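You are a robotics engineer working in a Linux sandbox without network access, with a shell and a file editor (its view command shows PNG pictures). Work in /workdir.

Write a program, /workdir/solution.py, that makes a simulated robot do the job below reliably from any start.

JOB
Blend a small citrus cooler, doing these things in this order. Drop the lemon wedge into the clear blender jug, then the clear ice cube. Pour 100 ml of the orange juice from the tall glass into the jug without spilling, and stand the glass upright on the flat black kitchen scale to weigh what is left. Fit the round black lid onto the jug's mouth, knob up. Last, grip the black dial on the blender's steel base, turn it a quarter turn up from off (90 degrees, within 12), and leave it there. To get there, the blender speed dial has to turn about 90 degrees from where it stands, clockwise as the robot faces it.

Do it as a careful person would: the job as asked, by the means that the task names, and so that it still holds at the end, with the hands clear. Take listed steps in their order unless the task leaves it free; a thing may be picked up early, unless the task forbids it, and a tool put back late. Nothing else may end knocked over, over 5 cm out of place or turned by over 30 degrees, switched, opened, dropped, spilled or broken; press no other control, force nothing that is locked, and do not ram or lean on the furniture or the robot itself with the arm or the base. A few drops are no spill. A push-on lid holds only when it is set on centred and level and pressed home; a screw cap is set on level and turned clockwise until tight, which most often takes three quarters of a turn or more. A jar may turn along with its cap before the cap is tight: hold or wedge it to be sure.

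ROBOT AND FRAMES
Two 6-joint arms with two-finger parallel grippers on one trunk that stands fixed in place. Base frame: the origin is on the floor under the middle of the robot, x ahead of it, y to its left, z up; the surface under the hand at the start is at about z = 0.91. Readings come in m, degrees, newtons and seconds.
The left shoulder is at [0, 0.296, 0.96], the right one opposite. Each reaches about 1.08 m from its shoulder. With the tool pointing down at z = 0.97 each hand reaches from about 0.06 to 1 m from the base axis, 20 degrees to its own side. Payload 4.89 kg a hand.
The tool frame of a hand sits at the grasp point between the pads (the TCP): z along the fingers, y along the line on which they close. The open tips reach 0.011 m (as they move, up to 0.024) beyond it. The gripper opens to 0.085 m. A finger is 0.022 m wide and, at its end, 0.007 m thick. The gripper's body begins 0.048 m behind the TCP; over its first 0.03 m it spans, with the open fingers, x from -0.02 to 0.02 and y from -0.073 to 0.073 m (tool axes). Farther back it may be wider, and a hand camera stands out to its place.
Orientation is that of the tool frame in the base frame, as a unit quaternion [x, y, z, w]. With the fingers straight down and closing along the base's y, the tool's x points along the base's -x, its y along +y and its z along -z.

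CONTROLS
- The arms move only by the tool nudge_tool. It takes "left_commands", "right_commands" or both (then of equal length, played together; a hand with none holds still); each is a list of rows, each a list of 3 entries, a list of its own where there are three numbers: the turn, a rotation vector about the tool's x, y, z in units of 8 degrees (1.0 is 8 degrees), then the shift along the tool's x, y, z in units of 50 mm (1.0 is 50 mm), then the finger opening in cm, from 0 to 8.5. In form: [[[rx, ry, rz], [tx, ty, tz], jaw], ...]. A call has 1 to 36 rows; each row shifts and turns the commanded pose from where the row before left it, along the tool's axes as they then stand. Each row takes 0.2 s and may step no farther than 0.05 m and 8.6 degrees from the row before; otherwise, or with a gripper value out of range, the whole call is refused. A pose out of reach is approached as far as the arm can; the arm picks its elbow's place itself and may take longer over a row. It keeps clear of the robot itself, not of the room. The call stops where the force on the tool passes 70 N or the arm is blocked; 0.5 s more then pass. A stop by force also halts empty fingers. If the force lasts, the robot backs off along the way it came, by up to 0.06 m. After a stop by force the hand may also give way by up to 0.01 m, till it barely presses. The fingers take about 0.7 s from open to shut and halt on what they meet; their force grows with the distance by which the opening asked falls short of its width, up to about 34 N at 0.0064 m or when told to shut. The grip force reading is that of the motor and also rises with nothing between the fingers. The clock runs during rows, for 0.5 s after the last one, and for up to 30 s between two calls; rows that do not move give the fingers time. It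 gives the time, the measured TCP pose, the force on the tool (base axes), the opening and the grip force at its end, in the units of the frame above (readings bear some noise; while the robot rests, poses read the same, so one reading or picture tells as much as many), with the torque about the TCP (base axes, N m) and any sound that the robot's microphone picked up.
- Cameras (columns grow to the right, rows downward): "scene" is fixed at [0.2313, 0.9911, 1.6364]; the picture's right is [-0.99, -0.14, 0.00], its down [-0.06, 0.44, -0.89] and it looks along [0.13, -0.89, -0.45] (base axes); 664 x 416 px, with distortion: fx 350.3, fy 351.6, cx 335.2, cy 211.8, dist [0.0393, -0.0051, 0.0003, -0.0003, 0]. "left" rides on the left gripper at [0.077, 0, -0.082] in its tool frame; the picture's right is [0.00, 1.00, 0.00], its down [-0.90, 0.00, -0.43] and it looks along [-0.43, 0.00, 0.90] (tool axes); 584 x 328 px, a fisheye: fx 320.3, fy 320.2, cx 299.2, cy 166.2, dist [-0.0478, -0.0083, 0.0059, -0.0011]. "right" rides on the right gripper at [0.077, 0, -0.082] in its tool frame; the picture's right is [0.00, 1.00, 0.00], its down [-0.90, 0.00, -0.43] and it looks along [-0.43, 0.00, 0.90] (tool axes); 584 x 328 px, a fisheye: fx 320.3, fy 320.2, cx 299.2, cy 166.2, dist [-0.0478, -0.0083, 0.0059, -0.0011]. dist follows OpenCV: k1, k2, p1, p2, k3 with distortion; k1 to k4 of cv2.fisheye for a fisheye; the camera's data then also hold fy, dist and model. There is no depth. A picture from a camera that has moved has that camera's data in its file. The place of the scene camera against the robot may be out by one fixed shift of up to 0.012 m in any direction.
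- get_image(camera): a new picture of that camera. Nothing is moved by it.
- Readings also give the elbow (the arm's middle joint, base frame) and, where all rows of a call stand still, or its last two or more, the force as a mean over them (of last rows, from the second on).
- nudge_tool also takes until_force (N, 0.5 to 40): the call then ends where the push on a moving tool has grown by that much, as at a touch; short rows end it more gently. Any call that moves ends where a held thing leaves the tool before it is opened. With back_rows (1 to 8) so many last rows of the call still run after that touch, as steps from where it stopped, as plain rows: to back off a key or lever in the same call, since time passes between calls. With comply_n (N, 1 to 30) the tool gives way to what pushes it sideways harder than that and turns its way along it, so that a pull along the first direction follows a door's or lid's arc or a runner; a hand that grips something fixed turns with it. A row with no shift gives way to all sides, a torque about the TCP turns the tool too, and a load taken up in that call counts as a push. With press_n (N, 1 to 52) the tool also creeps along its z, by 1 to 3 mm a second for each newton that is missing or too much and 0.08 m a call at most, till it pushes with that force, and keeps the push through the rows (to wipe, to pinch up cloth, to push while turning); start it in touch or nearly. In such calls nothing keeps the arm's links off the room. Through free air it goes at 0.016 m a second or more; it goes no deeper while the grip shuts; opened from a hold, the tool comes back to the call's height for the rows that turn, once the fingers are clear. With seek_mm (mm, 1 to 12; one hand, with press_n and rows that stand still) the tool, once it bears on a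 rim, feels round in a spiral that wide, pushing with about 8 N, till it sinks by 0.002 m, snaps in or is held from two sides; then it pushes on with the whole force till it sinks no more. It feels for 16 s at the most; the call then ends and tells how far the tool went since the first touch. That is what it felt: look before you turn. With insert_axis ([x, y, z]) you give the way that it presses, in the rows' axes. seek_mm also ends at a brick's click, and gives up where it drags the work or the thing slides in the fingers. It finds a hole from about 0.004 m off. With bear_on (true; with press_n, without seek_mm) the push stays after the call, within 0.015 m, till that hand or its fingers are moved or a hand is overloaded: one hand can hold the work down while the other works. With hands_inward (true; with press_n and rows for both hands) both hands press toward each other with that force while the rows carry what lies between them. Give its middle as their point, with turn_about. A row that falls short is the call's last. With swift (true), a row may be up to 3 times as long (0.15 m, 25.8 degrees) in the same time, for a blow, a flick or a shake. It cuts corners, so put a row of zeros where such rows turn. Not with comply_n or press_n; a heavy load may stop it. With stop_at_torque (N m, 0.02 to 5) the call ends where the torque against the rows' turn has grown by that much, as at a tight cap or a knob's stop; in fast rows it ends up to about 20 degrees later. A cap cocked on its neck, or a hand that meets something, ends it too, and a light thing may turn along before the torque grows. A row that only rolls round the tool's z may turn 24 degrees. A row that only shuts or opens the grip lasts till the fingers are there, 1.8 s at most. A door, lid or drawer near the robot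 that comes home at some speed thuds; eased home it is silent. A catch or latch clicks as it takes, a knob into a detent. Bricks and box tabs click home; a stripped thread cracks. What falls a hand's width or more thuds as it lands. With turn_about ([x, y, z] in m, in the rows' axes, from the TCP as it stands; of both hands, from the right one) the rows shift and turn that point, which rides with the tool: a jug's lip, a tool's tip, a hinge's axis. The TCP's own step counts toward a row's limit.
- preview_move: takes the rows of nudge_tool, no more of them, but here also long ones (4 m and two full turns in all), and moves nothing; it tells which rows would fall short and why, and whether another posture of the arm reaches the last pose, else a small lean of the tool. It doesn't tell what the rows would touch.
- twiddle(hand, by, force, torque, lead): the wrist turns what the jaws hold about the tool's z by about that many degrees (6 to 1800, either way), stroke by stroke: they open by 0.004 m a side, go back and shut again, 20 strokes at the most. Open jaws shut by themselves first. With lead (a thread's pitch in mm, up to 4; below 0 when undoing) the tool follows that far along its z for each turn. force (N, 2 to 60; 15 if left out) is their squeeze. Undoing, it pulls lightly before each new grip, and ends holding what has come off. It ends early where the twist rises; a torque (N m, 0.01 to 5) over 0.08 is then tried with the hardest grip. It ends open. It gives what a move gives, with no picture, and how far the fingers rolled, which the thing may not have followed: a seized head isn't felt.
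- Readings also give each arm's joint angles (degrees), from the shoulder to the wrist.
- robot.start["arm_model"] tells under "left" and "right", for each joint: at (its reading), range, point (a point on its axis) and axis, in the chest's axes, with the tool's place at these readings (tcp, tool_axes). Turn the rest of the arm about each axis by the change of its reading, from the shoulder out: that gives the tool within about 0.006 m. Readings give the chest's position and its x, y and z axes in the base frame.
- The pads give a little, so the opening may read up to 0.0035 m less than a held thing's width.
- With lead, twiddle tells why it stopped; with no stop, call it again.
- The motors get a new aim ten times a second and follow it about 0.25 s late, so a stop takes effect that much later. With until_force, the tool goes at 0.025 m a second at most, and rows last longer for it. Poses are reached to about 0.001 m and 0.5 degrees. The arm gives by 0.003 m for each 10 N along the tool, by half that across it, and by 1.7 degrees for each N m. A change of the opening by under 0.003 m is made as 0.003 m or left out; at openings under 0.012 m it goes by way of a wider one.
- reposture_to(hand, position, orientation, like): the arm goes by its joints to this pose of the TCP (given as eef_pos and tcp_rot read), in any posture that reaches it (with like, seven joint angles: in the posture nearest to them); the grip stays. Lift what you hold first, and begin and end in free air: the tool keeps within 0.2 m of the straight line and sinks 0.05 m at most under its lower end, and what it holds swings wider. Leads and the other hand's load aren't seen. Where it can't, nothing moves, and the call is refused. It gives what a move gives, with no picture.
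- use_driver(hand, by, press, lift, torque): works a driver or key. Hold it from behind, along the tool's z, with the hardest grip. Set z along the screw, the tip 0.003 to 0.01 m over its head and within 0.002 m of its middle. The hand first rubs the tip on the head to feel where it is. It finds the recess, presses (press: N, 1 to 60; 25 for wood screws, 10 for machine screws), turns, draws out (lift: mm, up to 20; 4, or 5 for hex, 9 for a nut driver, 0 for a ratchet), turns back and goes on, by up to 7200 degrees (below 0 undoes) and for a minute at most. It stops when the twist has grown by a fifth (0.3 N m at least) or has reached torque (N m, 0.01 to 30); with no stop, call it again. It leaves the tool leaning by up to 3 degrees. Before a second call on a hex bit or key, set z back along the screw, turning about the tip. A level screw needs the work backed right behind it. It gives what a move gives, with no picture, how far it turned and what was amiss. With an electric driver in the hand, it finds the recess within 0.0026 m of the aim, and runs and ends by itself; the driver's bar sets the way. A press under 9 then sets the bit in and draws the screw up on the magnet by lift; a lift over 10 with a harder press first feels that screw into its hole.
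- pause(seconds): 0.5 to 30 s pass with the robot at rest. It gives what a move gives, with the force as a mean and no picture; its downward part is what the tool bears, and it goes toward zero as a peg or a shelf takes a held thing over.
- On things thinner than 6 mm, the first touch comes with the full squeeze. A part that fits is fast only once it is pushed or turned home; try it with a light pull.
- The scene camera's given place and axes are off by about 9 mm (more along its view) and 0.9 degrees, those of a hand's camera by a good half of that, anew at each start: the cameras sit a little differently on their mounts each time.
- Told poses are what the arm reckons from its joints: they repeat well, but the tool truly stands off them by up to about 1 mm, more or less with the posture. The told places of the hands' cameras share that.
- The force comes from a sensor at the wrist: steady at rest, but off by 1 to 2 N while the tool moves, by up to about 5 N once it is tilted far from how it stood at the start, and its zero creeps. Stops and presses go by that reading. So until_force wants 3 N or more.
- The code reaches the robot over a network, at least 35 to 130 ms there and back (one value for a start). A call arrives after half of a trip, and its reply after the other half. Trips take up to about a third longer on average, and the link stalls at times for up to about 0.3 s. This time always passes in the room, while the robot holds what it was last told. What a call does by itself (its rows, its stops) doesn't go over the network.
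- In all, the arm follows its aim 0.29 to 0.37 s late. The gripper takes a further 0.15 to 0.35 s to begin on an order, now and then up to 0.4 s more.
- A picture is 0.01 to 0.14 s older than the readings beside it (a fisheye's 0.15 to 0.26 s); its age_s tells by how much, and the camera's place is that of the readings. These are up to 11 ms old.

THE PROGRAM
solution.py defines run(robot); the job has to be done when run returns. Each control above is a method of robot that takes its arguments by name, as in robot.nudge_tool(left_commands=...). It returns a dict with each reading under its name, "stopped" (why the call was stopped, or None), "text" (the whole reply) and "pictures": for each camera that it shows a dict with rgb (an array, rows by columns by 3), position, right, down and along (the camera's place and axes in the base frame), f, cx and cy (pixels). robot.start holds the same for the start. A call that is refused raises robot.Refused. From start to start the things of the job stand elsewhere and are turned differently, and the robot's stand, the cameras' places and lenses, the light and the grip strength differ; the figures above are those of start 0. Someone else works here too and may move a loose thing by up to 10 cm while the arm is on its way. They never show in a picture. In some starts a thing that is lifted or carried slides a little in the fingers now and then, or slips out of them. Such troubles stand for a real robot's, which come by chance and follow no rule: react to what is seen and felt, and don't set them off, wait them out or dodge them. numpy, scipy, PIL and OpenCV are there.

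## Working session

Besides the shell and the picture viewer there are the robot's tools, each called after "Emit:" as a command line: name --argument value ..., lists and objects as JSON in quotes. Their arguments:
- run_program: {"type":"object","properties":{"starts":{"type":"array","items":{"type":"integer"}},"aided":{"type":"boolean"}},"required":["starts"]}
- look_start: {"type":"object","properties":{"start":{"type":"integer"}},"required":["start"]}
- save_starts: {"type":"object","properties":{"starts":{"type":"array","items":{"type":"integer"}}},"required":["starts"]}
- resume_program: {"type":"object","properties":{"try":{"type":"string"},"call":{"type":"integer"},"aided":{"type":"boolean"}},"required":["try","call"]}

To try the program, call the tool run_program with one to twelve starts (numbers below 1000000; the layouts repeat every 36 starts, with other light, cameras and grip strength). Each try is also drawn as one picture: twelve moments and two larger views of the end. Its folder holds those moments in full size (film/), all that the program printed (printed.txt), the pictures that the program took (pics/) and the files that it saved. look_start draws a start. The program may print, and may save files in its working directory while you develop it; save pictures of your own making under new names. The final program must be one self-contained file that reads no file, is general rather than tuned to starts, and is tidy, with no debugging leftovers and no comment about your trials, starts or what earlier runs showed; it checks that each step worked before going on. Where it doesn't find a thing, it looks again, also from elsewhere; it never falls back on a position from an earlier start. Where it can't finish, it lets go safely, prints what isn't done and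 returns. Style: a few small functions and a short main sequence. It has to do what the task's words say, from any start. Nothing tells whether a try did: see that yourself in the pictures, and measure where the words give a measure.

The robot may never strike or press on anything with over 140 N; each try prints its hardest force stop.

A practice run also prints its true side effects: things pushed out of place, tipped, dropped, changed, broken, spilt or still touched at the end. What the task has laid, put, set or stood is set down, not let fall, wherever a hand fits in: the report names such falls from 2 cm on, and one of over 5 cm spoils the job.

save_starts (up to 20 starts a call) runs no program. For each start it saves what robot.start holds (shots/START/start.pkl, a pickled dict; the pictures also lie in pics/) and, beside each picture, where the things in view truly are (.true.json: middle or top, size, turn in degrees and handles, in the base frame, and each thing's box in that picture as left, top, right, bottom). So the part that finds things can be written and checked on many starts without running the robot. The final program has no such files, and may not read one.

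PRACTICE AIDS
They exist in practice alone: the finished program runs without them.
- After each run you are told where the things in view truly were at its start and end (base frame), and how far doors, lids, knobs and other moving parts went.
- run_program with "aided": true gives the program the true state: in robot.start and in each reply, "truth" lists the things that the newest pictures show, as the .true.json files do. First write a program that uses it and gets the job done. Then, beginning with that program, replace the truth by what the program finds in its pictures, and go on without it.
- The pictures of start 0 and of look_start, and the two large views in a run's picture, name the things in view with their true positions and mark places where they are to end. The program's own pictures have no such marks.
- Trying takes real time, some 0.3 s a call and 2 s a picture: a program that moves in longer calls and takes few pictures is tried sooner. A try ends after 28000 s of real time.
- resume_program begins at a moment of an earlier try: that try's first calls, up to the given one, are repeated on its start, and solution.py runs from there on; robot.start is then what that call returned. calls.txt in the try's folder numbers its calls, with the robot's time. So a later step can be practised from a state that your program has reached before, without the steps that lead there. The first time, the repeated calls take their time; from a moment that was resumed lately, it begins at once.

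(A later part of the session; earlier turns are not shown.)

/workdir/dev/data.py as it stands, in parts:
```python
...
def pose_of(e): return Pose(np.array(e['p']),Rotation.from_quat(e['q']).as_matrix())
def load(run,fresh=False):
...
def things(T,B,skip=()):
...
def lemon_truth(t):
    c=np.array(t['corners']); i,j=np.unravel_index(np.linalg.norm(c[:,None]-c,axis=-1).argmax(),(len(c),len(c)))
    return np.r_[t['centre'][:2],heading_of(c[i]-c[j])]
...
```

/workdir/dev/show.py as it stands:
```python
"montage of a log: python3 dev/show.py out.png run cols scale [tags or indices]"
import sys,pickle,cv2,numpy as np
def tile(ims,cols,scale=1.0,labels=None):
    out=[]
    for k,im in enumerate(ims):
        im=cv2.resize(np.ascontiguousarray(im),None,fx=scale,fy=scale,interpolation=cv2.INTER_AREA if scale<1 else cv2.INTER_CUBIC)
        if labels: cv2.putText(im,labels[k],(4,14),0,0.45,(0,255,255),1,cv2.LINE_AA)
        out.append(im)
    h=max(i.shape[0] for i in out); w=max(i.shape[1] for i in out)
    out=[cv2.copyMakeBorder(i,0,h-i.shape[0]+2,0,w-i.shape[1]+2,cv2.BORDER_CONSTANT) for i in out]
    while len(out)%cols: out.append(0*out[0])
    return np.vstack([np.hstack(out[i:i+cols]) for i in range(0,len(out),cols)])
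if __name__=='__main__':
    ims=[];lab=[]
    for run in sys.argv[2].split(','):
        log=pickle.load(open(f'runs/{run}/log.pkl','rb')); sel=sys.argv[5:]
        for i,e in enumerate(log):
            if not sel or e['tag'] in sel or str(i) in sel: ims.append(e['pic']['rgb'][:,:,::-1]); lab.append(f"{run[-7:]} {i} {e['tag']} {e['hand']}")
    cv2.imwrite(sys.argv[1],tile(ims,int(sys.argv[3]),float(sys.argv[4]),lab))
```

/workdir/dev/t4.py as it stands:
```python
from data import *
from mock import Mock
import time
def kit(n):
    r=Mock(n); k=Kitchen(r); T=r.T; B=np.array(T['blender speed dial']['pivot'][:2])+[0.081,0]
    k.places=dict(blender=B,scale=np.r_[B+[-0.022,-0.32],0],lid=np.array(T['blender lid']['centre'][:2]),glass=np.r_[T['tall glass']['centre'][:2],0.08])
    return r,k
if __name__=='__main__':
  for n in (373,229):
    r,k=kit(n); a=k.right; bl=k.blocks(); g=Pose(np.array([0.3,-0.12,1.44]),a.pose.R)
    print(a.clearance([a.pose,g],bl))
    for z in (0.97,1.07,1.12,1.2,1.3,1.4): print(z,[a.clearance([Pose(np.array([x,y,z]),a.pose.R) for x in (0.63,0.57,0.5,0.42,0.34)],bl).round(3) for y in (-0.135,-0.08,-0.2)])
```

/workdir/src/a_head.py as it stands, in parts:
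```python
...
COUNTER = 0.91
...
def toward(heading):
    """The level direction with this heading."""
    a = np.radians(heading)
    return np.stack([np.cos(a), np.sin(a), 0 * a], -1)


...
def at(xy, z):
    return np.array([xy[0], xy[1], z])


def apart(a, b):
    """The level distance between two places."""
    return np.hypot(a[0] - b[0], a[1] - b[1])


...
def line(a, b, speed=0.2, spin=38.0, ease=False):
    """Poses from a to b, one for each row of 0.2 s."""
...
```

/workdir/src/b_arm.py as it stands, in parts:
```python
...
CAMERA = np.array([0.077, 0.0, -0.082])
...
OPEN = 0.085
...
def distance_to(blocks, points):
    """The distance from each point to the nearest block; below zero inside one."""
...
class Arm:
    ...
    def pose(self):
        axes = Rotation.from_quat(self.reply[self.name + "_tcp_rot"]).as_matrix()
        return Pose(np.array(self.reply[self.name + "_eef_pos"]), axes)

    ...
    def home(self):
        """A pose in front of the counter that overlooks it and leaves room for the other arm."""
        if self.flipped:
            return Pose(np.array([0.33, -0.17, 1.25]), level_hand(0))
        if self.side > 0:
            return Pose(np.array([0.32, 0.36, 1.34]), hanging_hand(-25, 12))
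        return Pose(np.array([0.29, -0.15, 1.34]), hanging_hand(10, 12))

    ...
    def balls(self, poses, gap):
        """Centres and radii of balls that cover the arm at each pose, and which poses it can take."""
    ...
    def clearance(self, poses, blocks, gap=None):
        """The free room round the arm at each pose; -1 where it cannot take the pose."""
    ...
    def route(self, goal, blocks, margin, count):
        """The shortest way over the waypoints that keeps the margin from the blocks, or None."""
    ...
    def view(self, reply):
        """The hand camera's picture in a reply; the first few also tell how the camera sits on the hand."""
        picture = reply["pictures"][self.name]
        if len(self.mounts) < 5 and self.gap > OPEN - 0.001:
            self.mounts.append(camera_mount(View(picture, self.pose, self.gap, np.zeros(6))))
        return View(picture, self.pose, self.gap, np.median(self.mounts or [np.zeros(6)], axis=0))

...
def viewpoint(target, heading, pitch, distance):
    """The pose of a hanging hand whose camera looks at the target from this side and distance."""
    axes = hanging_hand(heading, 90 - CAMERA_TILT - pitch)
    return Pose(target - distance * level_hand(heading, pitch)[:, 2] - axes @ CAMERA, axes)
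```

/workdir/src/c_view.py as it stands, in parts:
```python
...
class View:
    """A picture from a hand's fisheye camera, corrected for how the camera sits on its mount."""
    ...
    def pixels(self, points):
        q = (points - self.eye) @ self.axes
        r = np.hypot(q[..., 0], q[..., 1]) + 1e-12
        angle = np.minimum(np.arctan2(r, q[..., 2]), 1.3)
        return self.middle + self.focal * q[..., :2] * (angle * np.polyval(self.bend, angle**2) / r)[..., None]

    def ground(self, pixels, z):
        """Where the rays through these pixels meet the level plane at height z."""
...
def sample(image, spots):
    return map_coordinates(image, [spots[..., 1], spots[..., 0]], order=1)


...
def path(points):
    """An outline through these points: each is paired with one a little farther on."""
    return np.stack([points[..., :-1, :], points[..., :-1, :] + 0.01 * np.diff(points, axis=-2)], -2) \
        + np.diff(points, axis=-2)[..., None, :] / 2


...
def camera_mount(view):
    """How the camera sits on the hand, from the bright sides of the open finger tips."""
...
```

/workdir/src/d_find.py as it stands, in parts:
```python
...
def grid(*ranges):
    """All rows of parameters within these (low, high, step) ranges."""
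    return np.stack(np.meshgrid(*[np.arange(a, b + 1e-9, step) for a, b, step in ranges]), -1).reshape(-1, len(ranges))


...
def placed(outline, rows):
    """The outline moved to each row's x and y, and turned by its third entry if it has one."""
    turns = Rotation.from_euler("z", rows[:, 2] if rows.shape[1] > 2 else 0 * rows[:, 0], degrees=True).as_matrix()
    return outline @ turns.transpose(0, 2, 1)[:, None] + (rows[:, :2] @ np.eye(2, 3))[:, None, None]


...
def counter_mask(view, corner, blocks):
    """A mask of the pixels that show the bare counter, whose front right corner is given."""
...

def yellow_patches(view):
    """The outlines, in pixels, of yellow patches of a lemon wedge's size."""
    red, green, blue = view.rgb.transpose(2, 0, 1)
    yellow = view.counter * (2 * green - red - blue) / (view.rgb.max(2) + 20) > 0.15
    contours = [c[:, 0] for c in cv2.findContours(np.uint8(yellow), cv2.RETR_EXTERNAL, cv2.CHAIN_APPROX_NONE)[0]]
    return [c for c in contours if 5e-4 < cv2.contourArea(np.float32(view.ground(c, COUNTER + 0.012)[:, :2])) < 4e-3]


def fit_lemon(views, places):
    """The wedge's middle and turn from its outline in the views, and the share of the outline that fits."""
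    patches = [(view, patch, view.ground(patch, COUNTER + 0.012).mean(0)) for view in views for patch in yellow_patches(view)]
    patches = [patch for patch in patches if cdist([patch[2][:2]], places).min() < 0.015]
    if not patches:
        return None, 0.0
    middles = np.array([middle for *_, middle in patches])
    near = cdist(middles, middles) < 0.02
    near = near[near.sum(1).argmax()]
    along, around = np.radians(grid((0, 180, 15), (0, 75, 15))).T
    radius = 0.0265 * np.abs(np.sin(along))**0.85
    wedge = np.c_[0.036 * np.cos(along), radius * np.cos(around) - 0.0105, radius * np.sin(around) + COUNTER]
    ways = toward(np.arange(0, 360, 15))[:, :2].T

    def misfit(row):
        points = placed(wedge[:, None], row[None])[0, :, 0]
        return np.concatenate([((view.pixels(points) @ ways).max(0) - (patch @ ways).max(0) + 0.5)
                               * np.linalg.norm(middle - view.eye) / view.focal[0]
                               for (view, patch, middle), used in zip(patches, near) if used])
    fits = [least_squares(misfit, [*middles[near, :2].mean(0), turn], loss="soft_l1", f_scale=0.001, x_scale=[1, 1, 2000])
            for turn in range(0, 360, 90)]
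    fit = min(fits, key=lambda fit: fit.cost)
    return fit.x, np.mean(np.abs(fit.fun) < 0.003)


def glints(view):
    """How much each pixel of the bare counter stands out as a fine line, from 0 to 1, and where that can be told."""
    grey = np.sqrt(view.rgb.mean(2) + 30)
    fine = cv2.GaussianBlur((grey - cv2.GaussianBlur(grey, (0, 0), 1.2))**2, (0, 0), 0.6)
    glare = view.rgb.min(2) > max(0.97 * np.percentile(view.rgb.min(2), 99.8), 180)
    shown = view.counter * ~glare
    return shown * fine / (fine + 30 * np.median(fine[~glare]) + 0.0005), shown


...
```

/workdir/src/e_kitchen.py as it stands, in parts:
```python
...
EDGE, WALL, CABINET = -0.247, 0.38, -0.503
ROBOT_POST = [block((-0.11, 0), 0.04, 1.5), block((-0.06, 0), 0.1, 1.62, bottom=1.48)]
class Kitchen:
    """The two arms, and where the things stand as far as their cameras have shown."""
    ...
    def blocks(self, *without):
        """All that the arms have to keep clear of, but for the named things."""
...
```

```bash
cd /workdir/dev; cat > u3.py <<'E'
from data import *
run='017_start409'; log=pickle.load(open(f'/workdir/runs/{run}/log.pkl','rb'))
M={e['hand']:camera_mount(View(e['pic'],pose_of(e),e['gap'],np.zeros(6))) for e in log[:2]}
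T=log[3]['truth']; B=np.array(log[-1]['truth']['blender speed dial']['pivot'][:2])+[0.081,0]
k=Kitchen.__new__(Kitchen); k.places=dict(blender=B,scale=np.r_[B+[-0.022,-0.32],0],lid=np.array(T['blender lid']['centre'][:2]),glass=np.r_[T['tall glass']['centre'][:2],0.08])
ims=[];lab=[]
for i in (0,3,4,7,14,48):
    e=log[i]; v=View(e['pic'],pose_of(e),e['gap'],M[e['hand']]); v.counter=counter_mask(v,B+[EDGE,CABINET],k.things())
    im=e['pic']['rgb'][:,:,::-1].copy(); im[v.counter<0.5]=im[v.counter<0.5]*0.6+[60,0,0]
    cv2.drawContours(im,[c[:,None] for c in yellow_patches(v)],-1,(0,0,255),1)
    r,s=fit_lemon([v],B+grid((-0.2,0.2,0.01),(-0.3,0.2,0.01)))
    ims.append(im); lab.append(f'{i} {None if r is None else r.round(3)} {s:.2f}'); print(i,v.eye,v.pose.p,v.axes[:,2])
print(lemon_truth(T['lemon wedge']))
cv2.imwrite('v.png',tile(ims,2,1.0,lab))
E
python3 u3.py
```

```text
0 [ 0.2702 -0.2731  1.5135] [ 0.3837 -0.283   1.4757] [ 0.8088 -0.0014 -0.588 ]
3 [ 0.1917 -0.1578  1.408 ] [ 0.2902 -0.1501  1.3399] [ 0.6022  0.1074 -0.7911]
4 [0.2695 0.2175 1.1758] [0.3477 0.189  1.1158] [ 0.4971 -0.1793 -0.849 ]
7 [0.2533 0.0832 1.1948] [0.3426 0.0658 1.1166] [ 0.5217 -0.0448 -0.8519]
14 [ 0.3284 -0.3212  1.2324] [ 0.3971 -0.2399  1.177 ] [ 0.4043  0.5771 -0.7096]
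48 [0.3225 0.0898 1.1023] [0.4281 0.0414 1.0724] [ 0.7974 -0.2868 -0.5309]
[ 0.604 -0.015 87.546]
```

View /workdir/dev/v.png

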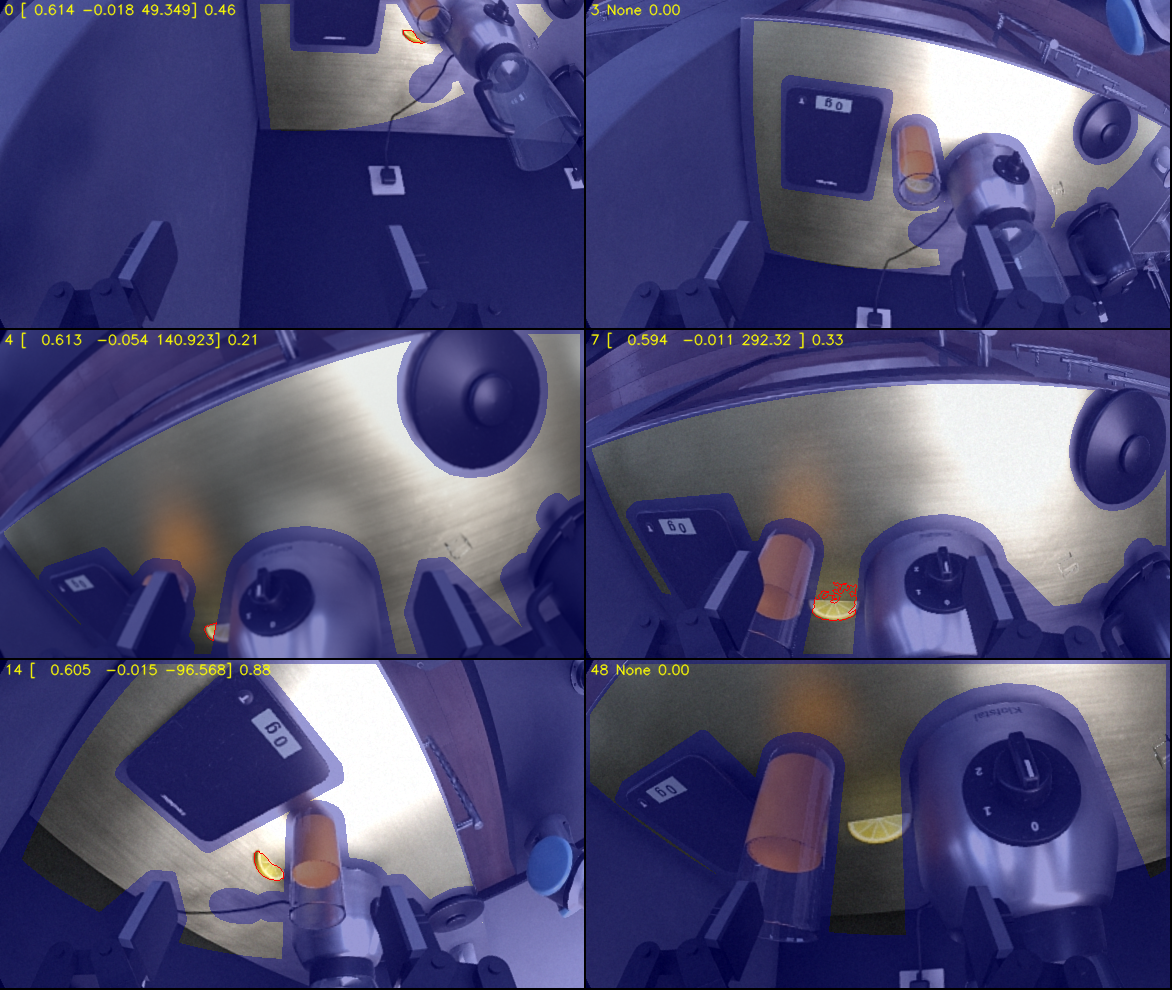

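```bash
cd /workdir/dev; cat > u4.py <<'E'
from data import *
from multiprocessing import Pool
def variant(frac):
    def yp(view):
        red, green, blue = view.rgb.transpose(2, 0, 1)
        yellow = view.counter * (2 * green - red - blue) / (view.rgb.max(2) + 20) > 0.15
        yellow &= green > frac * cv2.dilate(green * yellow, np.ones((81, 81)))
        contours = [c[:, 0] for c in cv2.findContours(np.uint8(yellow), cv2.RETR_EXTERNAL, cv2.CHAIN_APPROX_NONE)[0]]
        return [c for c in contours if 5e-4 < cv2.contourArea(np.float32(view.ground(c, COUNTER + 0.012)[:, :2])) < 4e-3]
    return yp
FR=(0,0.35,0.45,0.55)
def job(run):
    global yellow_patches
    log=pickle.load(open(f'/workdir/runs/{run}/log.pkl','rb')); out=[]
    M={e['hand']:camera_mount(View(e['pic'],pose_of(e),e['gap'],np.zeros(6))) for e in log[:2]}
    if 'blender speed dial' not in log[-1]['truth']: return out
    B=np.array(log[-1]['truth']['blender speed dial']['pivot'][:2])+[0.081,0]
    for i,e in enumerate(log):
        T=e['truth']
        if any(n not in T for n in('lemon wedge','tall glass','blender lid')) or T['lemon wedge']['centre'][2]>0.95 or e['tag']=='drop_in_jug/overlook': continue
        if i>30: break
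        v=View(e['pic'],pose_of(e),e['gap'],M[e['hand']]); L=np.array(T['lemon wedge']['centre'])
        if sample(v.free,v.pixels(L[None]))[0]<0.5: continue
        k=Kitchen.__new__(Kitchen); k.places=dict(blender=B,scale=np.r_[B+[-0.022,-0.32],0],lid=np.array(T['blender lid']['centre'][:2]),glass=np.r_[T['tall glass']['centre'][:2],0.08])
        v.counter=counter_mask(v,B+[EDGE,CABINET],k.things())
        row=[run,i,e['tag'],np.linalg.norm(v.eye-L),sample(v.counter,v.pixels(L[None]))[0]]
        for f in FR:
            yellow_patches=variant(f); r,s=fit_lemon([v],L[:2]+grid((-0.13,0.13,0.01),(-0.13,0.13,0.01)))
            row.append((s,np.nan if r is None else 1000*apart(r,L),np.nan if r is None else (r[2]-lemon_truth(T['lemon wedge'])[2]+90)%180-90))
        out.append(row)
    return out
runs=[r for r in sorted(os.listdir('/workdir/runs')) if os.path.exists(f'/workdir/runs/{r}/log.pkl')]
with Pool(2) as p: R=[r for o in p.map(job,runs) for r in o]
pickle.dump(R,open('u4.pkl','wb'))
R=[r for r in R if r[4]>0.5]
for j,f in enumerate(FR):
    A=np.array([r[5+j] for r in R]); ok=A[:,0]>0.45
    print(f,len(R),'seen',ok.sum(),'mean score',A[:,0].mean().round(3),'err50/90/max',np.percentile(A[ok,1],[50,90,100]).round(1),'turn',np.percentile(np.abs(A[ok,2]),[50,90,97]).round(1))
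for r in R:
    if 'drop_in' in r[2] or r[0].endswith('409'): print(r[0],r[1],r[2][-9:],round(r[3],2),' | '.join('%.2f %4.1f %4.0f'%x for x in r[5:]))
E
OMP_NUM_THREADS=1 timeout 560 python3 u4.py
```

```text
0 278 seen 249 mean score 0.778 err50/90/max [ 2.3  5.  50. ] turn [ 1.4  7.6 36.8]
0.35 278 seen 249 mean score 0.778 err50/90/max [ 2.3  5.  50. ] turn [ 1.4  7.6 36.8]
0.45 278 seen 249 mean score 0.778 err50/90/max [ 2.3  5.  50. ] turn [ 1.4  7.6 36.8]
0.55 278 seen 249 mean score 0.778 err50/90/max [ 2.3  5.  50. ] turn [ 1.4  7.6 36.8]
011_start24 7 g/inspect 0.21 1.00  1.6   -1 | 1.00  1.6   -1 | 1.00  1.6   -1 | 1.00  1.6   -1
011_start24 8 has_moved 0.2 1.00  1.8   -1 | 1.00  1.8   -1 | 1.00  1.8   -1 | 1.00  1.8   -1
011_start5 5 g/inspect 0.21 0.58  1.0   -0 | 0.58  1.0   -0 | 0.58  1.0   -0 | 0.58  1.0   -0
011_start5 6 has_moved 0.2 1.00  0.2   -1 | 1.00  0.2   -1 | 1.00  0.2   -1 | 1.00  0.2   -1
011_start9 4 g/inspect 0.22 1.00  0.4   -1 | 1.00  0.4   -1 | 1.00  0.4   -1 | 1.00  0.4   -1
011_start9 5 has_moved 0.21 1.00  0.5    0 | 1.00  0.5    0 | 1.00  0.5    0 | 1.00  0.5    0
013_start19 4 g/inspect 0.2 1.00  1.2    1 | 1.00  1.2    1 | 1.00  1.2    1 | 1.00  1.2    1
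013_start19 5 has_moved 0.19 1.00  1.1    2 | 1.00  1.1    2 | 1.00  1.1    2 | 1.00  1.1    2
013_start27 4 g/inspect 0.21 1.00  0.4    0 | 1.00  0.4    0 | 1.00  0.4    0 | 1.00  0.4    0
013_start27 5 has_moved 0.2 1.00  0.3   -0 | 1.00  0.3   -0 | 1.00  0.3   -0 | 1.00  0.3   -0
013_start31 4 g/inspect 0.22 0.96  3.4   -5 | 0.96  3.4   -5 | 0.96  3.4   -5 | 0.96  3.4   -5
013_start31 5 has_moved 0.21 0.96  2.0   -4 | 0.96  2.0   -4 | 0.96  2.0   -4 | 0.96  2.0   -4
013_start373 4 g/inspect 0.34 1.00  1.3    1 | 1.00  1.3    1 | 1.00  1.3    1 | 1.00  1.3    1
013_start373 5 has_moved 0.21 0.75  7.0    3 | 0.75  7.0    3 | 0.75  7.0    3 | 0.75  7.0    3
017_start396 5 g/inspect 0.21 0.58  0.2    0 | 0.58  0.2    0 | 0.58  0.2    0 | 0.58  0.2    0
017_start396 6 has_moved 0.2 1.00  0.4    0 | 1.00  0.4    0 | 1.00  0.4    0 | 1.00  0.4    0
017_start397 4 g/inspect 0.22 1.00  2.0    1 | 1.00  2.0    1 | 1.00  2.0    1 | 1.00  2.0    1
017_start397 5 has_moved 0.21 0.83  2.7    0 | 0.83  2.7    0 | 0.83  2.7    0 | 0.83  2.7    0
017_start398 5 g/inspect 0.22 0.83  3.4    4 | 0.83  3.4    4 | 0.83  3.4    4 | 0.83  3.4    4
017_start398 6 has_moved 0.2 0.79  3.1    2 | 0.79  3.1    2 | 0.79  3.1    2 | 0.79  3.1    2
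017_start400 4 g/inspect 0.21 0.50  3.3    2 | 0.50  3.3    2 | 0.50  3.3    2 | 0.50  3.3    2
017_start400 5 has_moved 0.2 0.79  1.2    1 | 0.79  1.2    1 | 0.79  1.2    1 | 0.79  1.2    1
017_start403 4 g/inspect 0.21 0.75  4.9   -3 | 0.75  4.9   -3 | 0.75  4.9   -3 | 0.75  4.9   -3
017_start403 5 has_moved 0.19 0.75  4.1   -2 | 0.75  4.1   -2 | 0.75  4.1   -2 | 0.75  4.1   -2
017_start404 7 g/inspect 0.22 0.92  2.4   -0 | 0.92  2.4   -0 | 0.92  2.4   -0 | 0.92  2.4   -0
017_start404 8 has_moved 0.2 0.88  3.1   -1 | 0.88  3.1   -1 | 0.88  3.1   -1 | 0.88  3.1   -1
017_start407 6 g/inspect 0.22 1.00  0.7    1 | 1.00  0.7    1 | 1.00  0.7    1 | 1.00  0.7    1
017_start407 7 has_moved 0.21 1.00  1.0   -0 | 1.00  1.0   -0 | 1.00  1.0   -0 | 1.00  1.0   -0
017_start409 7 rvey/find 0.46 0.33 10.7   25 | 0.33 10.7   25 | 0.33 10.7   25 | 0.33 10.7   25
017_start409 8 rvey/find 0.44 0.83 13.9   81 | 0.83 13.9   81 | 0.83 13.9   81 | 0.83 13.9   81
017_start409 14 rvey/find 0.52 0.88  1.0   -4 | 0.88  1.0   -4 | 0.88  1.0   -4 | 0.88  1.0   -4
017_start409 20 find 0.46 0.25 18.8    1 | 0.25 18.8    1 | 0.25 18.8    1 | 0.25 18.8    1
017_start409 21 find 0.44 0.46  8.8   88 | 0.46  8.8   88 | 0.46  8.8   88 | 0.46  8.8   88
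017_start409 27 find 0.52 0.96  0.4   -4 | 0.96  0.4   -4 | 0.96  0.4   -4 | 0.96  0.4   -4
```

```bash
cd /workdir/dev; sed -i 's/^from data import \*/import data\nfrom data import */; s/yellow_patches=variant(f)/data.yellow_patches=variant(f)/; s/if i>30: break/if i>30 and not run.endswith("409"): break/' u4.py; OMP_NUM_THREADS=1 timeout 570 python3 u4.py
```

```text
0 285 seen 250 mean score 0.764 err50/90/max [ 2.3  5.  50. ] turn [ 1.5  7.5 36.7]
0.35 285 seen 250 mean score 0.765 err50/90/max [ 2.3  5.  49.8] turn [ 1.4  7.9 34.8]
0.45 285 seen 249 mean score 0.771 err50/90/max [ 2.3  5.1 49.5] turn [ 1.2  7.9 33.4]
0.55 285 seen 251 mean score 0.756 err50/90/max [ 2.2  5.7 49.5] turn [ 1.7  9.7 29.6]
011_start24 7 g/inspect 0.21 1.00  1.6   -1 | 1.00  1.6   -1 | 1.00  1.5   -1 | 1.00  1.3   -0
011_start24 8 has_moved 0.2 1.00  1.8   -1 | 1.00  1.8   -1 | 1.00  1.8   -1 | 1.00  1.8   -1
011_start5 5 g/inspect 0.21 0.58  1.0   -0 | 0.58  1.0   -0 | 0.58  0.8   -0 | 0.56  0.6    0
011_start5 6 has_moved 0.2 1.00  0.2   -1 | 1.00  0.2   -1 | 0.96  0.1   -1 | 0.96  0.0   -1
011_start9 4 g/inspect 0.22 1.00  0.4   -1 | 1.00  0.4   -1 | 1.00  0.4   -1 | 1.00  0.6   -1
011_start9 5 has_moved 0.21 1.00  0.5    0 | 1.00  0.5    0 | 1.00  0.5    1 | 0.88  0.9    1
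013_start19 4 g/inspect 0.2 1.00  1.2    1 | 1.00  1.2    1 | 1.00  0.6    1 | 1.00  0.3    0
013_start19 5 has_moved 0.19 1.00  1.1    2 | 1.00  1.1    2 | 1.00  1.1    2 | 1.00  1.1    2
013_start27 4 g/inspect 0.21 1.00  0.4    0 | 1.00  0.4    0 | 1.00  0.4    1 | 1.00  0.5    1
013_start27 5 has_moved 0.2 1.00  0.3   -0 | 1.00  0.3   -0 | 1.00  0.3   -0 | 1.00  0.3   -0
013_start31 4 g/inspect 0.22 0.96  3.4   -5 | 0.92  3.3   -6 | 0.79  3.4   -5 | 0.71  3.9   -4
013_start31 5 has_moved 0.21 0.96  2.0   -4 | 0.96  2.0   -4 | 0.83  1.8   -4 | 0.58  1.4   -4
013_start373 4 g/inspect 0.34 1.00  1.3    1 | 1.00  1.1    0 | 1.00  1.1   -1 | 0.92  1.0   -2
013_start373 5 has_moved 0.21 0.75  7.0    3 | 0.67  7.0    3 | 0.62  6.9    3 | 0.58  7.0    3
017_start396 5 g/inspect 0.21 0.58  0.2    0 | 0.58  0.2    0 | 0.58  0.3   -0 | 0.58  0.6    0
017_start396 6 has_moved 0.2 1.00  0.4    0 | 1.00  0.4    0 | 1.00  0.4    1 | 0.88  1.3    0
017_start397 4 g/inspect 0.22 1.00  2.0    1 | 1.00  2.0    1 | 1.00  1.9    1 | 1.00  1.8    1
017_start397 5 has_moved 0.21 0.83  2.7    0 | 0.83  2.9   -1 | 0.88  2.9   -1 | 1.00  1.1   -0
017_start398 5 g/inspect 0.22 0.83  3.4    4 | 0.83  3.2    4 | 0.83  2.8    3 | 0.75  3.0    2
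017_start398 6 has_moved 0.2 0.79  3.1    2 | 0.79  3.1    2 | 0.79  3.0    2 | 0.79  2.9    2
017_start400 4 g/inspect 0.21 0.50  3.3    2 | 0.50  3.3    2 | 0.50  3.0    2 | 0.50  2.9    1
017_start400 5 has_moved 0.2 0.79  1.2    1 | 0.79  1.2    1 | 0.79  1.1    1 | 0.83  0.9    4
017_start403 4 g/inspect 0.21 0.75  4.9   -3 | 0.75  4.9   -3 | 0.75  4.9   -3 | 0.58  5.8   -3
017_start403 5 has_moved 0.19 0.75  4.1   -2 | 0.75  4.1   -2 | 0.75  4.1   -2 | 0.75  4.0   -2
017_start404 7 g/inspect 0.22 0.92  2.4   -0 | 0.92  2.4   -0 | 0.88  2.4   -1 | 0.88  2.3   -0
017_start404 8 has_moved 0.2 0.88  3.1   -1 | 0.88  3.1   -1 | 0.88  3.1   -1 | 0.88  3.1   -1
017_start407 6 g/inspect 0.22 1.00  0.7    1 | 1.00  0.6    1 | 1.00  0.4    1 | 1.00  0.2    1
017_start407 7 has_moved 0.21 1.00  1.0   -0 | 1.00  1.0   -0 | 1.00  0.9   -0 | 1.00  0.8   -0
017_start409 7 rvey/find 0.46 0.33 10.7   25 | 0.33 10.7   25 | 0.50  3.1   21 | 0.54  5.4    9
017_start409 8 rvey/find 0.44 0.83 13.9   81 | 0.83 13.9   81 | 0.83 13.9   81 | 0.00  nan  nan
017_start409 14 rvey/find 0.52 0.88  1.0   -4 | 0.88  1.0   -4 | 0.88  1.1   -5 | 0.83  1.8   -7
017_start409 20 find 0.46 0.25 18.8    1 | 0.25 18.8    1 | 0.38 16.0  -26 | 0.58  5.3    9
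017_start409 21 find 0.44 0.46  8.8   88 | 0.46  8.8   88 | 0.46  8.8   88 | 0.00  nan  nan
017_start409 27 find 0.52 0.96  0.4   -4 | 0.96  0.4   -4 | 0.88  0.3   -5 | 0.83  0.6   -6
017_start409 33 find 0.46 0.29  9.0   15 | 0.29  9.0   15 | 0.33  9.4   15 | 0.54  5.3    9
017_start409 40 find 0.52 0.92  0.6   -5 | 0.92  0.6   -5 | 0.92  0.8   -5 | 0.83  1.3   -6
017_start409 46 find 0.46 0.21 20.1    3 | 0.25 20.1    4 | 0.33 20.5    4 | 0.54  5.7    9
017_start409 48 g/inspect 0.35 0.00  nan  nan | 0.00  nan  nan | 0.33 17.0   19 | 0.62  9.7    5
017_start409 49 g/inspect 0.35 0.00  nan  nan | 0.00  nan  nan | 0.25 20.7   19 | 0.54  8.7    5
017_start409 50 g/inspect 0.35 0.00  nan  nan | 0.00  nan  nan | 0.25 20.3   19 | 0.58  9.2    5
017_start409 51 g/inspect 0.35 0.00  nan  nan | 0.00  nan  nan | 0.33 15.8   19 | 0.58  9.5    6
```

```bash
cd /workdir/dev; cat > u5.py <<'E'
from data import *
ims=[];lab=[]
for run,i in [(a.split(':')[0],int(a.split(':')[1])) for a in sys.argv[1:]]:
    log=pickle.load(open(f'/workdir/runs/{run}/log.pkl','rb'))
    M={e['hand']:camera_mount(View(e['pic'],pose_of(e),e['gap'],np.zeros(6))) for e in log[:2]}
    e=log[i]; T=e['truth']; B=np.array(log[-1]['truth']['blender speed dial']['pivot'][:2])+[0.081,0]
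    k=Kitchen.__new__(Kitchen); k.places=dict(blender=B,scale=np.r_[B+[-0.022,-0.32],0],lid=np.array(T['blender lid']['centre'][:2]),glass=np.r_[T['tall glass']['centre'][:2],0.08])
    v=View(e['pic'],pose_of(e),e['gap'],M[e['hand']]); v.counter=counter_mask(v,B+[EDGE,CABINET],k.things())
    im=e['pic']['rgb'][:,:,::-1].copy(); im[v.counter<0.5]=im[v.counter<0.5]*0.7+[50,0,0]
    cv2.drawContours(im,[c[:,None] for c in yellow_patches(v)],-1,(0,0,255),1)
    L=np.array(T['lemon wedge']['centre']); r,s=fit_lemon([v],L[:2]+grid((-0.13,0.13,0.01),(-0.13,0.13,0.01)))
    u=v.pixels(L).astype(int); im=np.pad(im,((90,90),(90,90),(0,0)))[u[1]:u[1]+180,u[0]:u[0]+180]
    ims.append(im); lab.append(f'{run[9:]} {i} {s:.2f} {0 if r is None else 1000*apart(r,L):.1f}')
cv2.imwrite('v.png',tile(ims,4,1.8,lab))
E
python3 u5.py 011_start5:5 017_start396:5 017_start400:4 017_start400:5 017_start403:4 013_start373:5 017_start398:5 013_start31:4
```

```text
(no output)
```

View /workdir/dev/v.png

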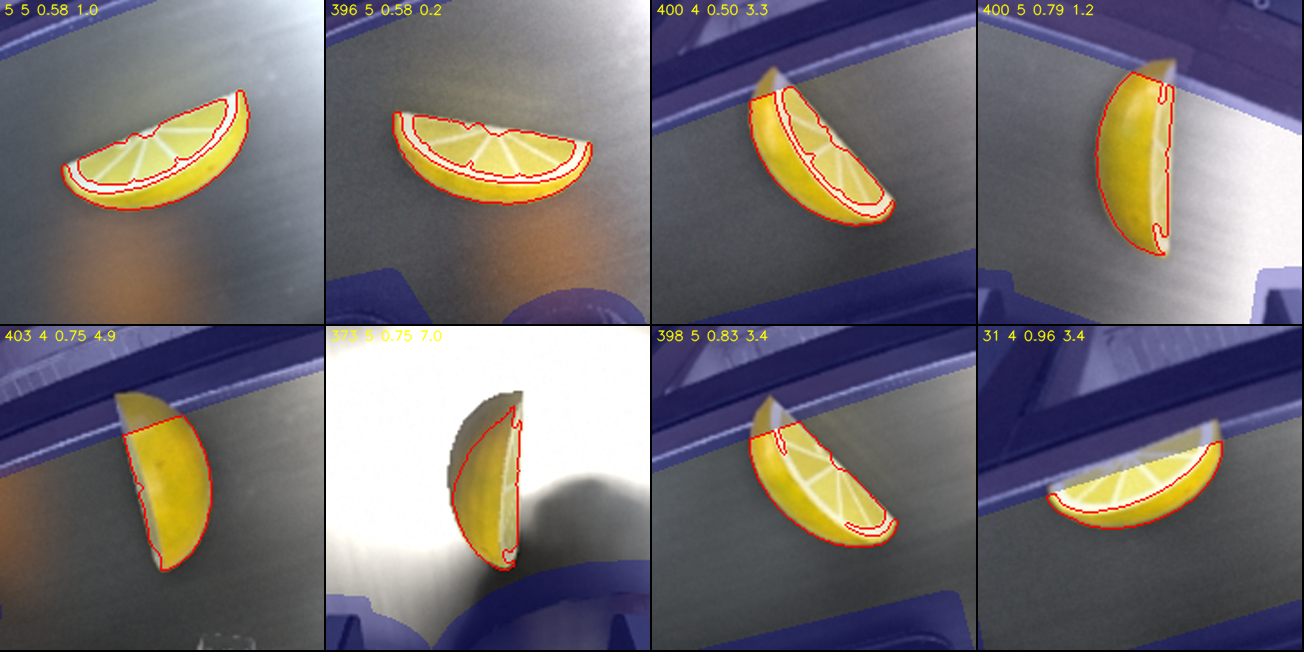

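```bash
cd /workdir; python3 - <<'E'
import re
s=open('src/d_find.py').read()
a=s.index('def yellow_patches'); b=s.index('def glints')
s=s[:a]+'''def yellow_patches(view):
    """The outlines, in pixels, of yellow patches of a lemon wedge's size, with and without their darker parts."""
    red, green, blue = view.rgb.transpose(2, 0, 1)
    yellow = view.counter * (2 * green - red - blue) / (view.rgb.max(2) + 20) > 0.15
    brightest = cv2.dilate(green * yellow, np.ones((81, 81)))
    for share in (0.3, 0.55):
        mask = cv2.medianBlur(np.uint8(yellow & (green > share * brightest)), 3)
        mask = cv2.morphologyEx(mask, cv2.MORPH_CLOSE, np.ones((9, 9)))
        for contour in cv2.findContours(mask, cv2.RETR_EXTERNAL, cv2.CHAIN_APPROX_NONE)[0]:
            if 5e-4 < cv2.contourArea(np.float32(view.ground(contour[:, 0], COUNTER + 0.012)[:, :2])) < 4e-3:
                yield contour[:, 0]


def fit_wedge(view, patch):
    """The middle and turn of the wedge that has this outline, and the share of it that shows and fits."""
    along, around = np.radians(grid((0, 180, 15), (0, 75, 15))).T
    radius = 0.0265 * np.abs(np.sin(along))**0.85
    wedge = np.c_[0.036 * np.cos(along), radius * np.cos(around) - 0.0105, radius * np.sin(around) + COUNTER]
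    ways = toward(np.arange(0, 360, 15))[:, :2]
    outermost = patch[(patch @ ways.T).argmax(0)]
    cut_off = sample(view.counter, outermost + 2.5 * ways) < 0.5
    middle = view.ground(patch, COUNTER + 0.012).mean(0)

    def misfit(row):
        spots = view.pixels(placed(wedge[:, None], row[None])[0, :, 0])
        over = (spots @ ways.T).max(0) - (outermost * ways).sum(1) + 0.5
        return np.where(cut_off & (over > 0), 0.1, 1) * over * np.linalg.norm(middle - view.eye) / view.focal[0]
    fits = [least_squares(misfit, [*middle[:2], turn], loss="soft_l1", f_scale=0.001, x_scale=[1, 1, 2000])
            for turn in range(0, 360, 90)]
    fit = min(fits, key=lambda fit: fit.cost)
    return fit.x, np.mean(~cut_off / (1 + (fit.fun / 0.003)**4))


def fit_lemon(views, places):
    """The wedge's middle and turn, from the view that shows it best."""
    fits = [fit_wedge(view, patch) for view in views for patch in yellow_patches(view)]
    fits = [fit for fit in fits if apart(places.T, fit[0]).min() < 0.015]
    return max(fits, key=lambda fit: fit[1], default=(None, 0.0))


'''+s[b:]
open('src/d_find.py','w').write(s)
E
cd dev; python3 - <<'E'
s=open('u4.py').read()
s=s.replace("FR=(0,0.35,0.45,0.55)","FR=(0,)").replace("data.yellow_patches=variant(f); ","").replace("B+[EDGE,CABINET]","B+[EDGE-0.04,CABINET]")
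s+='''
R=pickle.load(open('u4.pkl','rb'))
print('bad', [(r[0],r[1],round(r[3],2),np.round(r[5],2).tolist()) for r in R if r[5][0]>0.45 and (r[5][1]>8 or abs(r[5][2])>20)])
print('missed', [(r[0],r[1],round(r[3],2),np.round(r[5],2).tolist()) for r in R if r[5][0]<=0.45 and r[4]>0.5])
'''
open('u4.py','w').write(s)
E
OMP_NUM_THREADS=1 timeout 570 python3 u4.py
```

```text
0 285 seen 272 mean score 0.852 err50/90/max [ 1.9  4.4 48.1] turn [ 1.   6.6 11.8]
011_start24 7 g/inspect 0.21 1.00  1.3   -0
011_start24 8 has_moved 0.2 0.95  1.9   -1
011_start5 5 g/inspect 0.21 1.00  0.6   -0
011_start5 6 has_moved 0.2 0.92  0.2   -0
011_start9 4 g/inspect 0.22 1.00  0.4   -1
011_start9 5 has_moved 0.21 0.97  0.5    0
013_start19 4 g/inspect 0.2 1.00  0.3    0
013_start19 5 has_moved 0.19 1.00  1.2    2
013_start27 4 g/inspect 0.21 1.00  0.4    0
013_start27 5 has_moved 0.2 1.00  0.4    0
013_start31 4 g/inspect 0.22 1.00  1.8    0
013_start31 5 has_moved 0.21 1.00  1.0    0
013_start373 4 g/inspect 0.34 0.99  1.5    0
013_start373 5 has_moved 0.21 0.66  7.5    3
017_start396 5 g/inspect 0.21 1.00  0.5    0
017_start396 6 has_moved 0.2 0.93  0.5    0
017_start397 4 g/inspect 0.22 1.00  2.3    1
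017_start397 5 has_moved 0.21 1.00  1.1   -0
017_start398 5 g/inspect 0.22 1.00  0.2   -0
017_start398 6 has_moved 0.2 1.00  0.3   -1
017_start400 4 g/inspect 0.21 1.00  0.3    0
017_start400 5 has_moved 0.2 1.00  1.1   -1
017_start403 4 g/inspect 0.21 1.00  0.8    1
017_start403 5 has_moved 0.19 1.00  0.6    1
017_start404 7 g/inspect 0.22 1.00  0.8    1
017_start404 8 has_moved 0.2 1.00  0.6    1
017_start407 6 g/inspect 0.22 1.00  0.7    1
017_start407 7 has_moved 0.21 1.00  1.1   -1
017_start409 7 rvey/find 0.46 0.43  7.0   -9
017_start409 8 rvey/find 0.44 0.44 13.9   74
017_start409 14 rvey/find 0.52 0.69  1.9    4
017_start409 20 find 0.46 0.41  5.7   -1
017_start409 21 find 0.44 0.46 15.7   85
017_start409 27 find 0.52 0.76  0.8    1
017_start409 33 find 0.46 0.40  4.0   -5
017_start409 40 find 0.52 0.71  3.0    7
017_start409 46 find 0.46 0.42  5.3   -5
017_start409 48 g/inspect 0.35 0.61  3.4   -5
017_start409 49 g/inspect 0.35 0.65  2.3   -1
017_start409 50 g/inspect 0.35 0.65  2.4   -1
017_start409 51 g/inspect 0.35 0.65  2.6   -0
bad [('008_start22', 4, np.float64(0.55), [0.81, 12.96, -11.77]), ('008_start27', 4, np.float64(0.46), [0.73, 7.03, -23.97]), ('009_start361', 5, np.float64(0.51), [0.53, 9.01, -15.87]), ('009_start362', 6, np.float64(0.45), [0.72, 15.13, -7.54]), ('009_start368', 4, np.float64(0.47), [0.66, 2.3, -28.56]), ('017_start403', 18, np.float64(0.69), [0.83, 13.57, 5.77]), ('017_start403', 19, np.float64(0.65), [0.49, 68.75, -76.46]), ('017_start403', 21, np.float64(0.53), [0.47, 48.06, 75.47]), ('017_start403', 22, np.float64(0.49), [0.6, 16.5, 7.18]), ('017_start409', 21, np.float64(0.44), [0.46, 15.75, 85.28]), ('017_start409', 30, np.float64(0.48), [0.5, 12.78, -43.82]), ('017_start409', 34, np.float64(0.44), [0.53, 13.86, 81.29])]
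missed [('009_start361', 0, np.float64(0.65), [0.45, 4.05, -1.34]), ('009_start361', 4, np.float64(0.53), [0.43, 7.73, -10.88]), ('009_start362', 5, np.float64(0.62), [0.0, nan, nan]), ('017_start404', 6, np.float64(0.51), [0.0, nan, nan]), ('017_start407', 20, np.float64(0.43), [0.29, 47.27, -88.69]), ('017_start407', 22, np.float64(0.65), [0.0, nan, nan]), ('017_start407', 28, np.float64(0.65), [0.0, nan, nan]), ('017_start407', 30, np.float64(0.65), [0.0, nan, nan]), ('017_start409', 7, np.float64(0.46), [0.43, 6.98, -8.83]), ('017_start409', 8, np.float64(0.44), [0.44, 13.93, 74.06]), ('017_start409', 20, np.float64(0.46), [0.41, 5.69, -1.36]), ('017_start409', 33, np.float64(0.46), [0.4, 4.04, -4.55]), ('017_start409', 46, np.float64(0.46), [0.42, 5.27, -5.39])]
```

```bash
cd /workdir/dev; sed -n 70,82p ../runs/017_start409/calls.txt; cat > u6.py <<'E'
from t4 import *
r,k=kit(13); log=pickle.load(open('/workdir/runs/017_start409/log.pkl','rb')); e=log[14]
k.places['lemon']=np.array([0.6048,-0.0172,264.0]); k.places['ice']=np.array([0.5508,0.3156,24.])
a=k.right; a.reply=dict(a.reply); a.reply.update({'right_eef_pos':e['p'],'right_tcp_rot':e['q'],'right_joint angles':[20,7,0,24,31,90,20]})
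l=k.left; l.reply=dict(l.reply); l.reply.update({'left_eef_pos':l.home.p.tolist(),'left_tcp_rot':Rotation.from_matrix(l.home.R).as_quat().tolist()})
target=at(k.places['lemon'],COUNTER+0.015)
options = grid((-110, 85, 15), (32, 85, 13), (0.21, 0.33, 0.06))
poses = [viewpoint(target, *option) for option in options]
eyes = np.array([pose.p + pose.R @ CAMERA for pose in poses])
sight_lines = target + (eyes - target)[:, None] * np.linspace(0.12, 1, 12)[:, None]
hidden = np.maximum(0.018 - distance_to(k.things('lemon') + ROBOT_POST, sight_lines).min(1), 0)
cl=a.clearance(poses,k.blocks())
cost = np.abs(options - [-20, 56, 0]) @ [0.007, 0.01, 3] + 100 * hidden+9*(cl<0.015)
print(a.clearance([a.pose],k.blocks()))
for i in cost.argsort()[:8]:
    t=time.time(); print(options[i],round(cost[i],2),round(hidden[i],3),round(cl[i],3),poses[i].p,[len(a.route(poses[i],k.blocks(),m,c) or []) for m,c in ((0.03, 0), (0.025, 200), (0.015, 600), (0.008, 1500))],round(time.time()-t,1))
E
python3 u6.py
```

```text
70 69.8 s pause
71 69.9 s get_image
72 70.8 s preview_move
73 70.9 s preview_move
74 72.9 s nudge_tool
75 74.0 s pause
76 74.0 s get_image
77 86.7 s preview_move
78 86.8 s preview_move
79 88.8 s nudge_tool
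80 89.8 s pause
81 89.9 s get_image
82 91.0 s pause
[0.015]
[40.   58.    0.33] 1.43 0.0 0.019 [ 0.5366 -0.0745  1.1321] [0, 0, 0, 0] 4.1
[85.   71.    0.33] 1.88 0.0 0.02 [ 0.6013 -0.0573  1.1468] [0, 0, 0, 0] 4.4
[-5.   45.    0.33] 1.95 0.007 0.023 [ 0.4719 -0.0056  1.1068] [3, 3, 5, 5] 1.4
[-5.   32.    0.33] 2.03 0.007 0.016 [ 0.4346 -0.0023  1.0721] [3, 3, 5, 5] 0.5
[25.   58.    0.33] 2.07 0.007 0.025 [ 0.5241 -0.0548  1.1321] [3, 0, 0, 0] 4.3
[10.   45.    0.33] 4.48 0.032 0.035 [ 0.4734 -0.0404  1.1068] [3, 3, 4, 5] 1.8
[25.   45.    0.33] 4.58 0.032 0.033 [ 0.4839 -0.0736  1.1068] [0, 0, 0, 6] 3.5
[25.   32.    0.33] 4.69 0.031 0.017 [ 0.45   -0.0894  1.0721] [0, 4, 5, 6] 1.0
```

```bash
cd /workdir/dev; cat >> u6.py <<'E'
g=poses[cost.argmin()]
for nm,L in (('direct',line(a.pose,g,speed=0.07,spin=20)),('home-goal',line(a.home,g,speed=0.07,spin=20)),('start-home',line(a.pose,a.home,speed=0.07,spin=20))):
    c,rad,able=a.balls(L,OPEN); D=np.array([distance_to([b],c)-rad for b in k.blocks()])
    print(nm,a.clearance(L,k.blocks()).round(3)); print(able.astype(int)); i=np.unravel_index(D.argmin(),D.shape); print(i,k.blocks()[i[0]],c[i[1],i[2]],len(rad))
E
sed -i 's/^for i in cost.argsort()\[:8\]:/for i in cost.argsort()[:0]:/' u6.py; python3 u6.py
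```

```text
[0.015]
direct [ 0.001 -0.015 -0.031 -0.042 -0.042 -0.042 -0.033 -0.021 -0.012 -0.004 -0.002  0.006  0.007  0.013  0.015  0.019]
[1 1 1 1 1 1 1 1 1 1 1 1 1 1 1 1]
(np.int64(3), np.int64(3), np.int64(38)) [np.float64(1.303), np.float64(-1.383), 1, 1, 0, 0.0, 3] [ 0.3076 -0.407   1.3785] 44
home-goal [0.04  0.035 0.03  0.027 0.025 0.025 0.026 0.028 0.031 0.034 0.033 0.031 0.03  0.031 0.028 0.026 0.026 0.025 0.023 0.022 0.023 0.02  0.019 0.019]
[1 1 1 1 1 1 1 1 1 1 1 1 1 1 1 1 1 1 1 1 1 1 1 1]
(np.int64(3), np.int64(22), np.int64(33)) [np.float64(1.303), np.float64(-1.383), 1, 1, 0, 0.0, 3] [ 0.2795 -0.3271  1.3763] 44
start-home [0.02  0.025 0.028 0.03  0.032 0.033 0.034 0.035 0.035 0.035 0.035 0.036 0.037 0.039 0.042 0.046]
[1 1 1 1 1 1 1 1 1 1 1 1 1 1 1 1]
(np.int64(3), np.int64(0), np.int64(39)) [np.float64(1.303), np.float64(-1.383), 1, 1, 0, 0.0, 3] [ 0.2408 -0.3881  1.3965] 44
```

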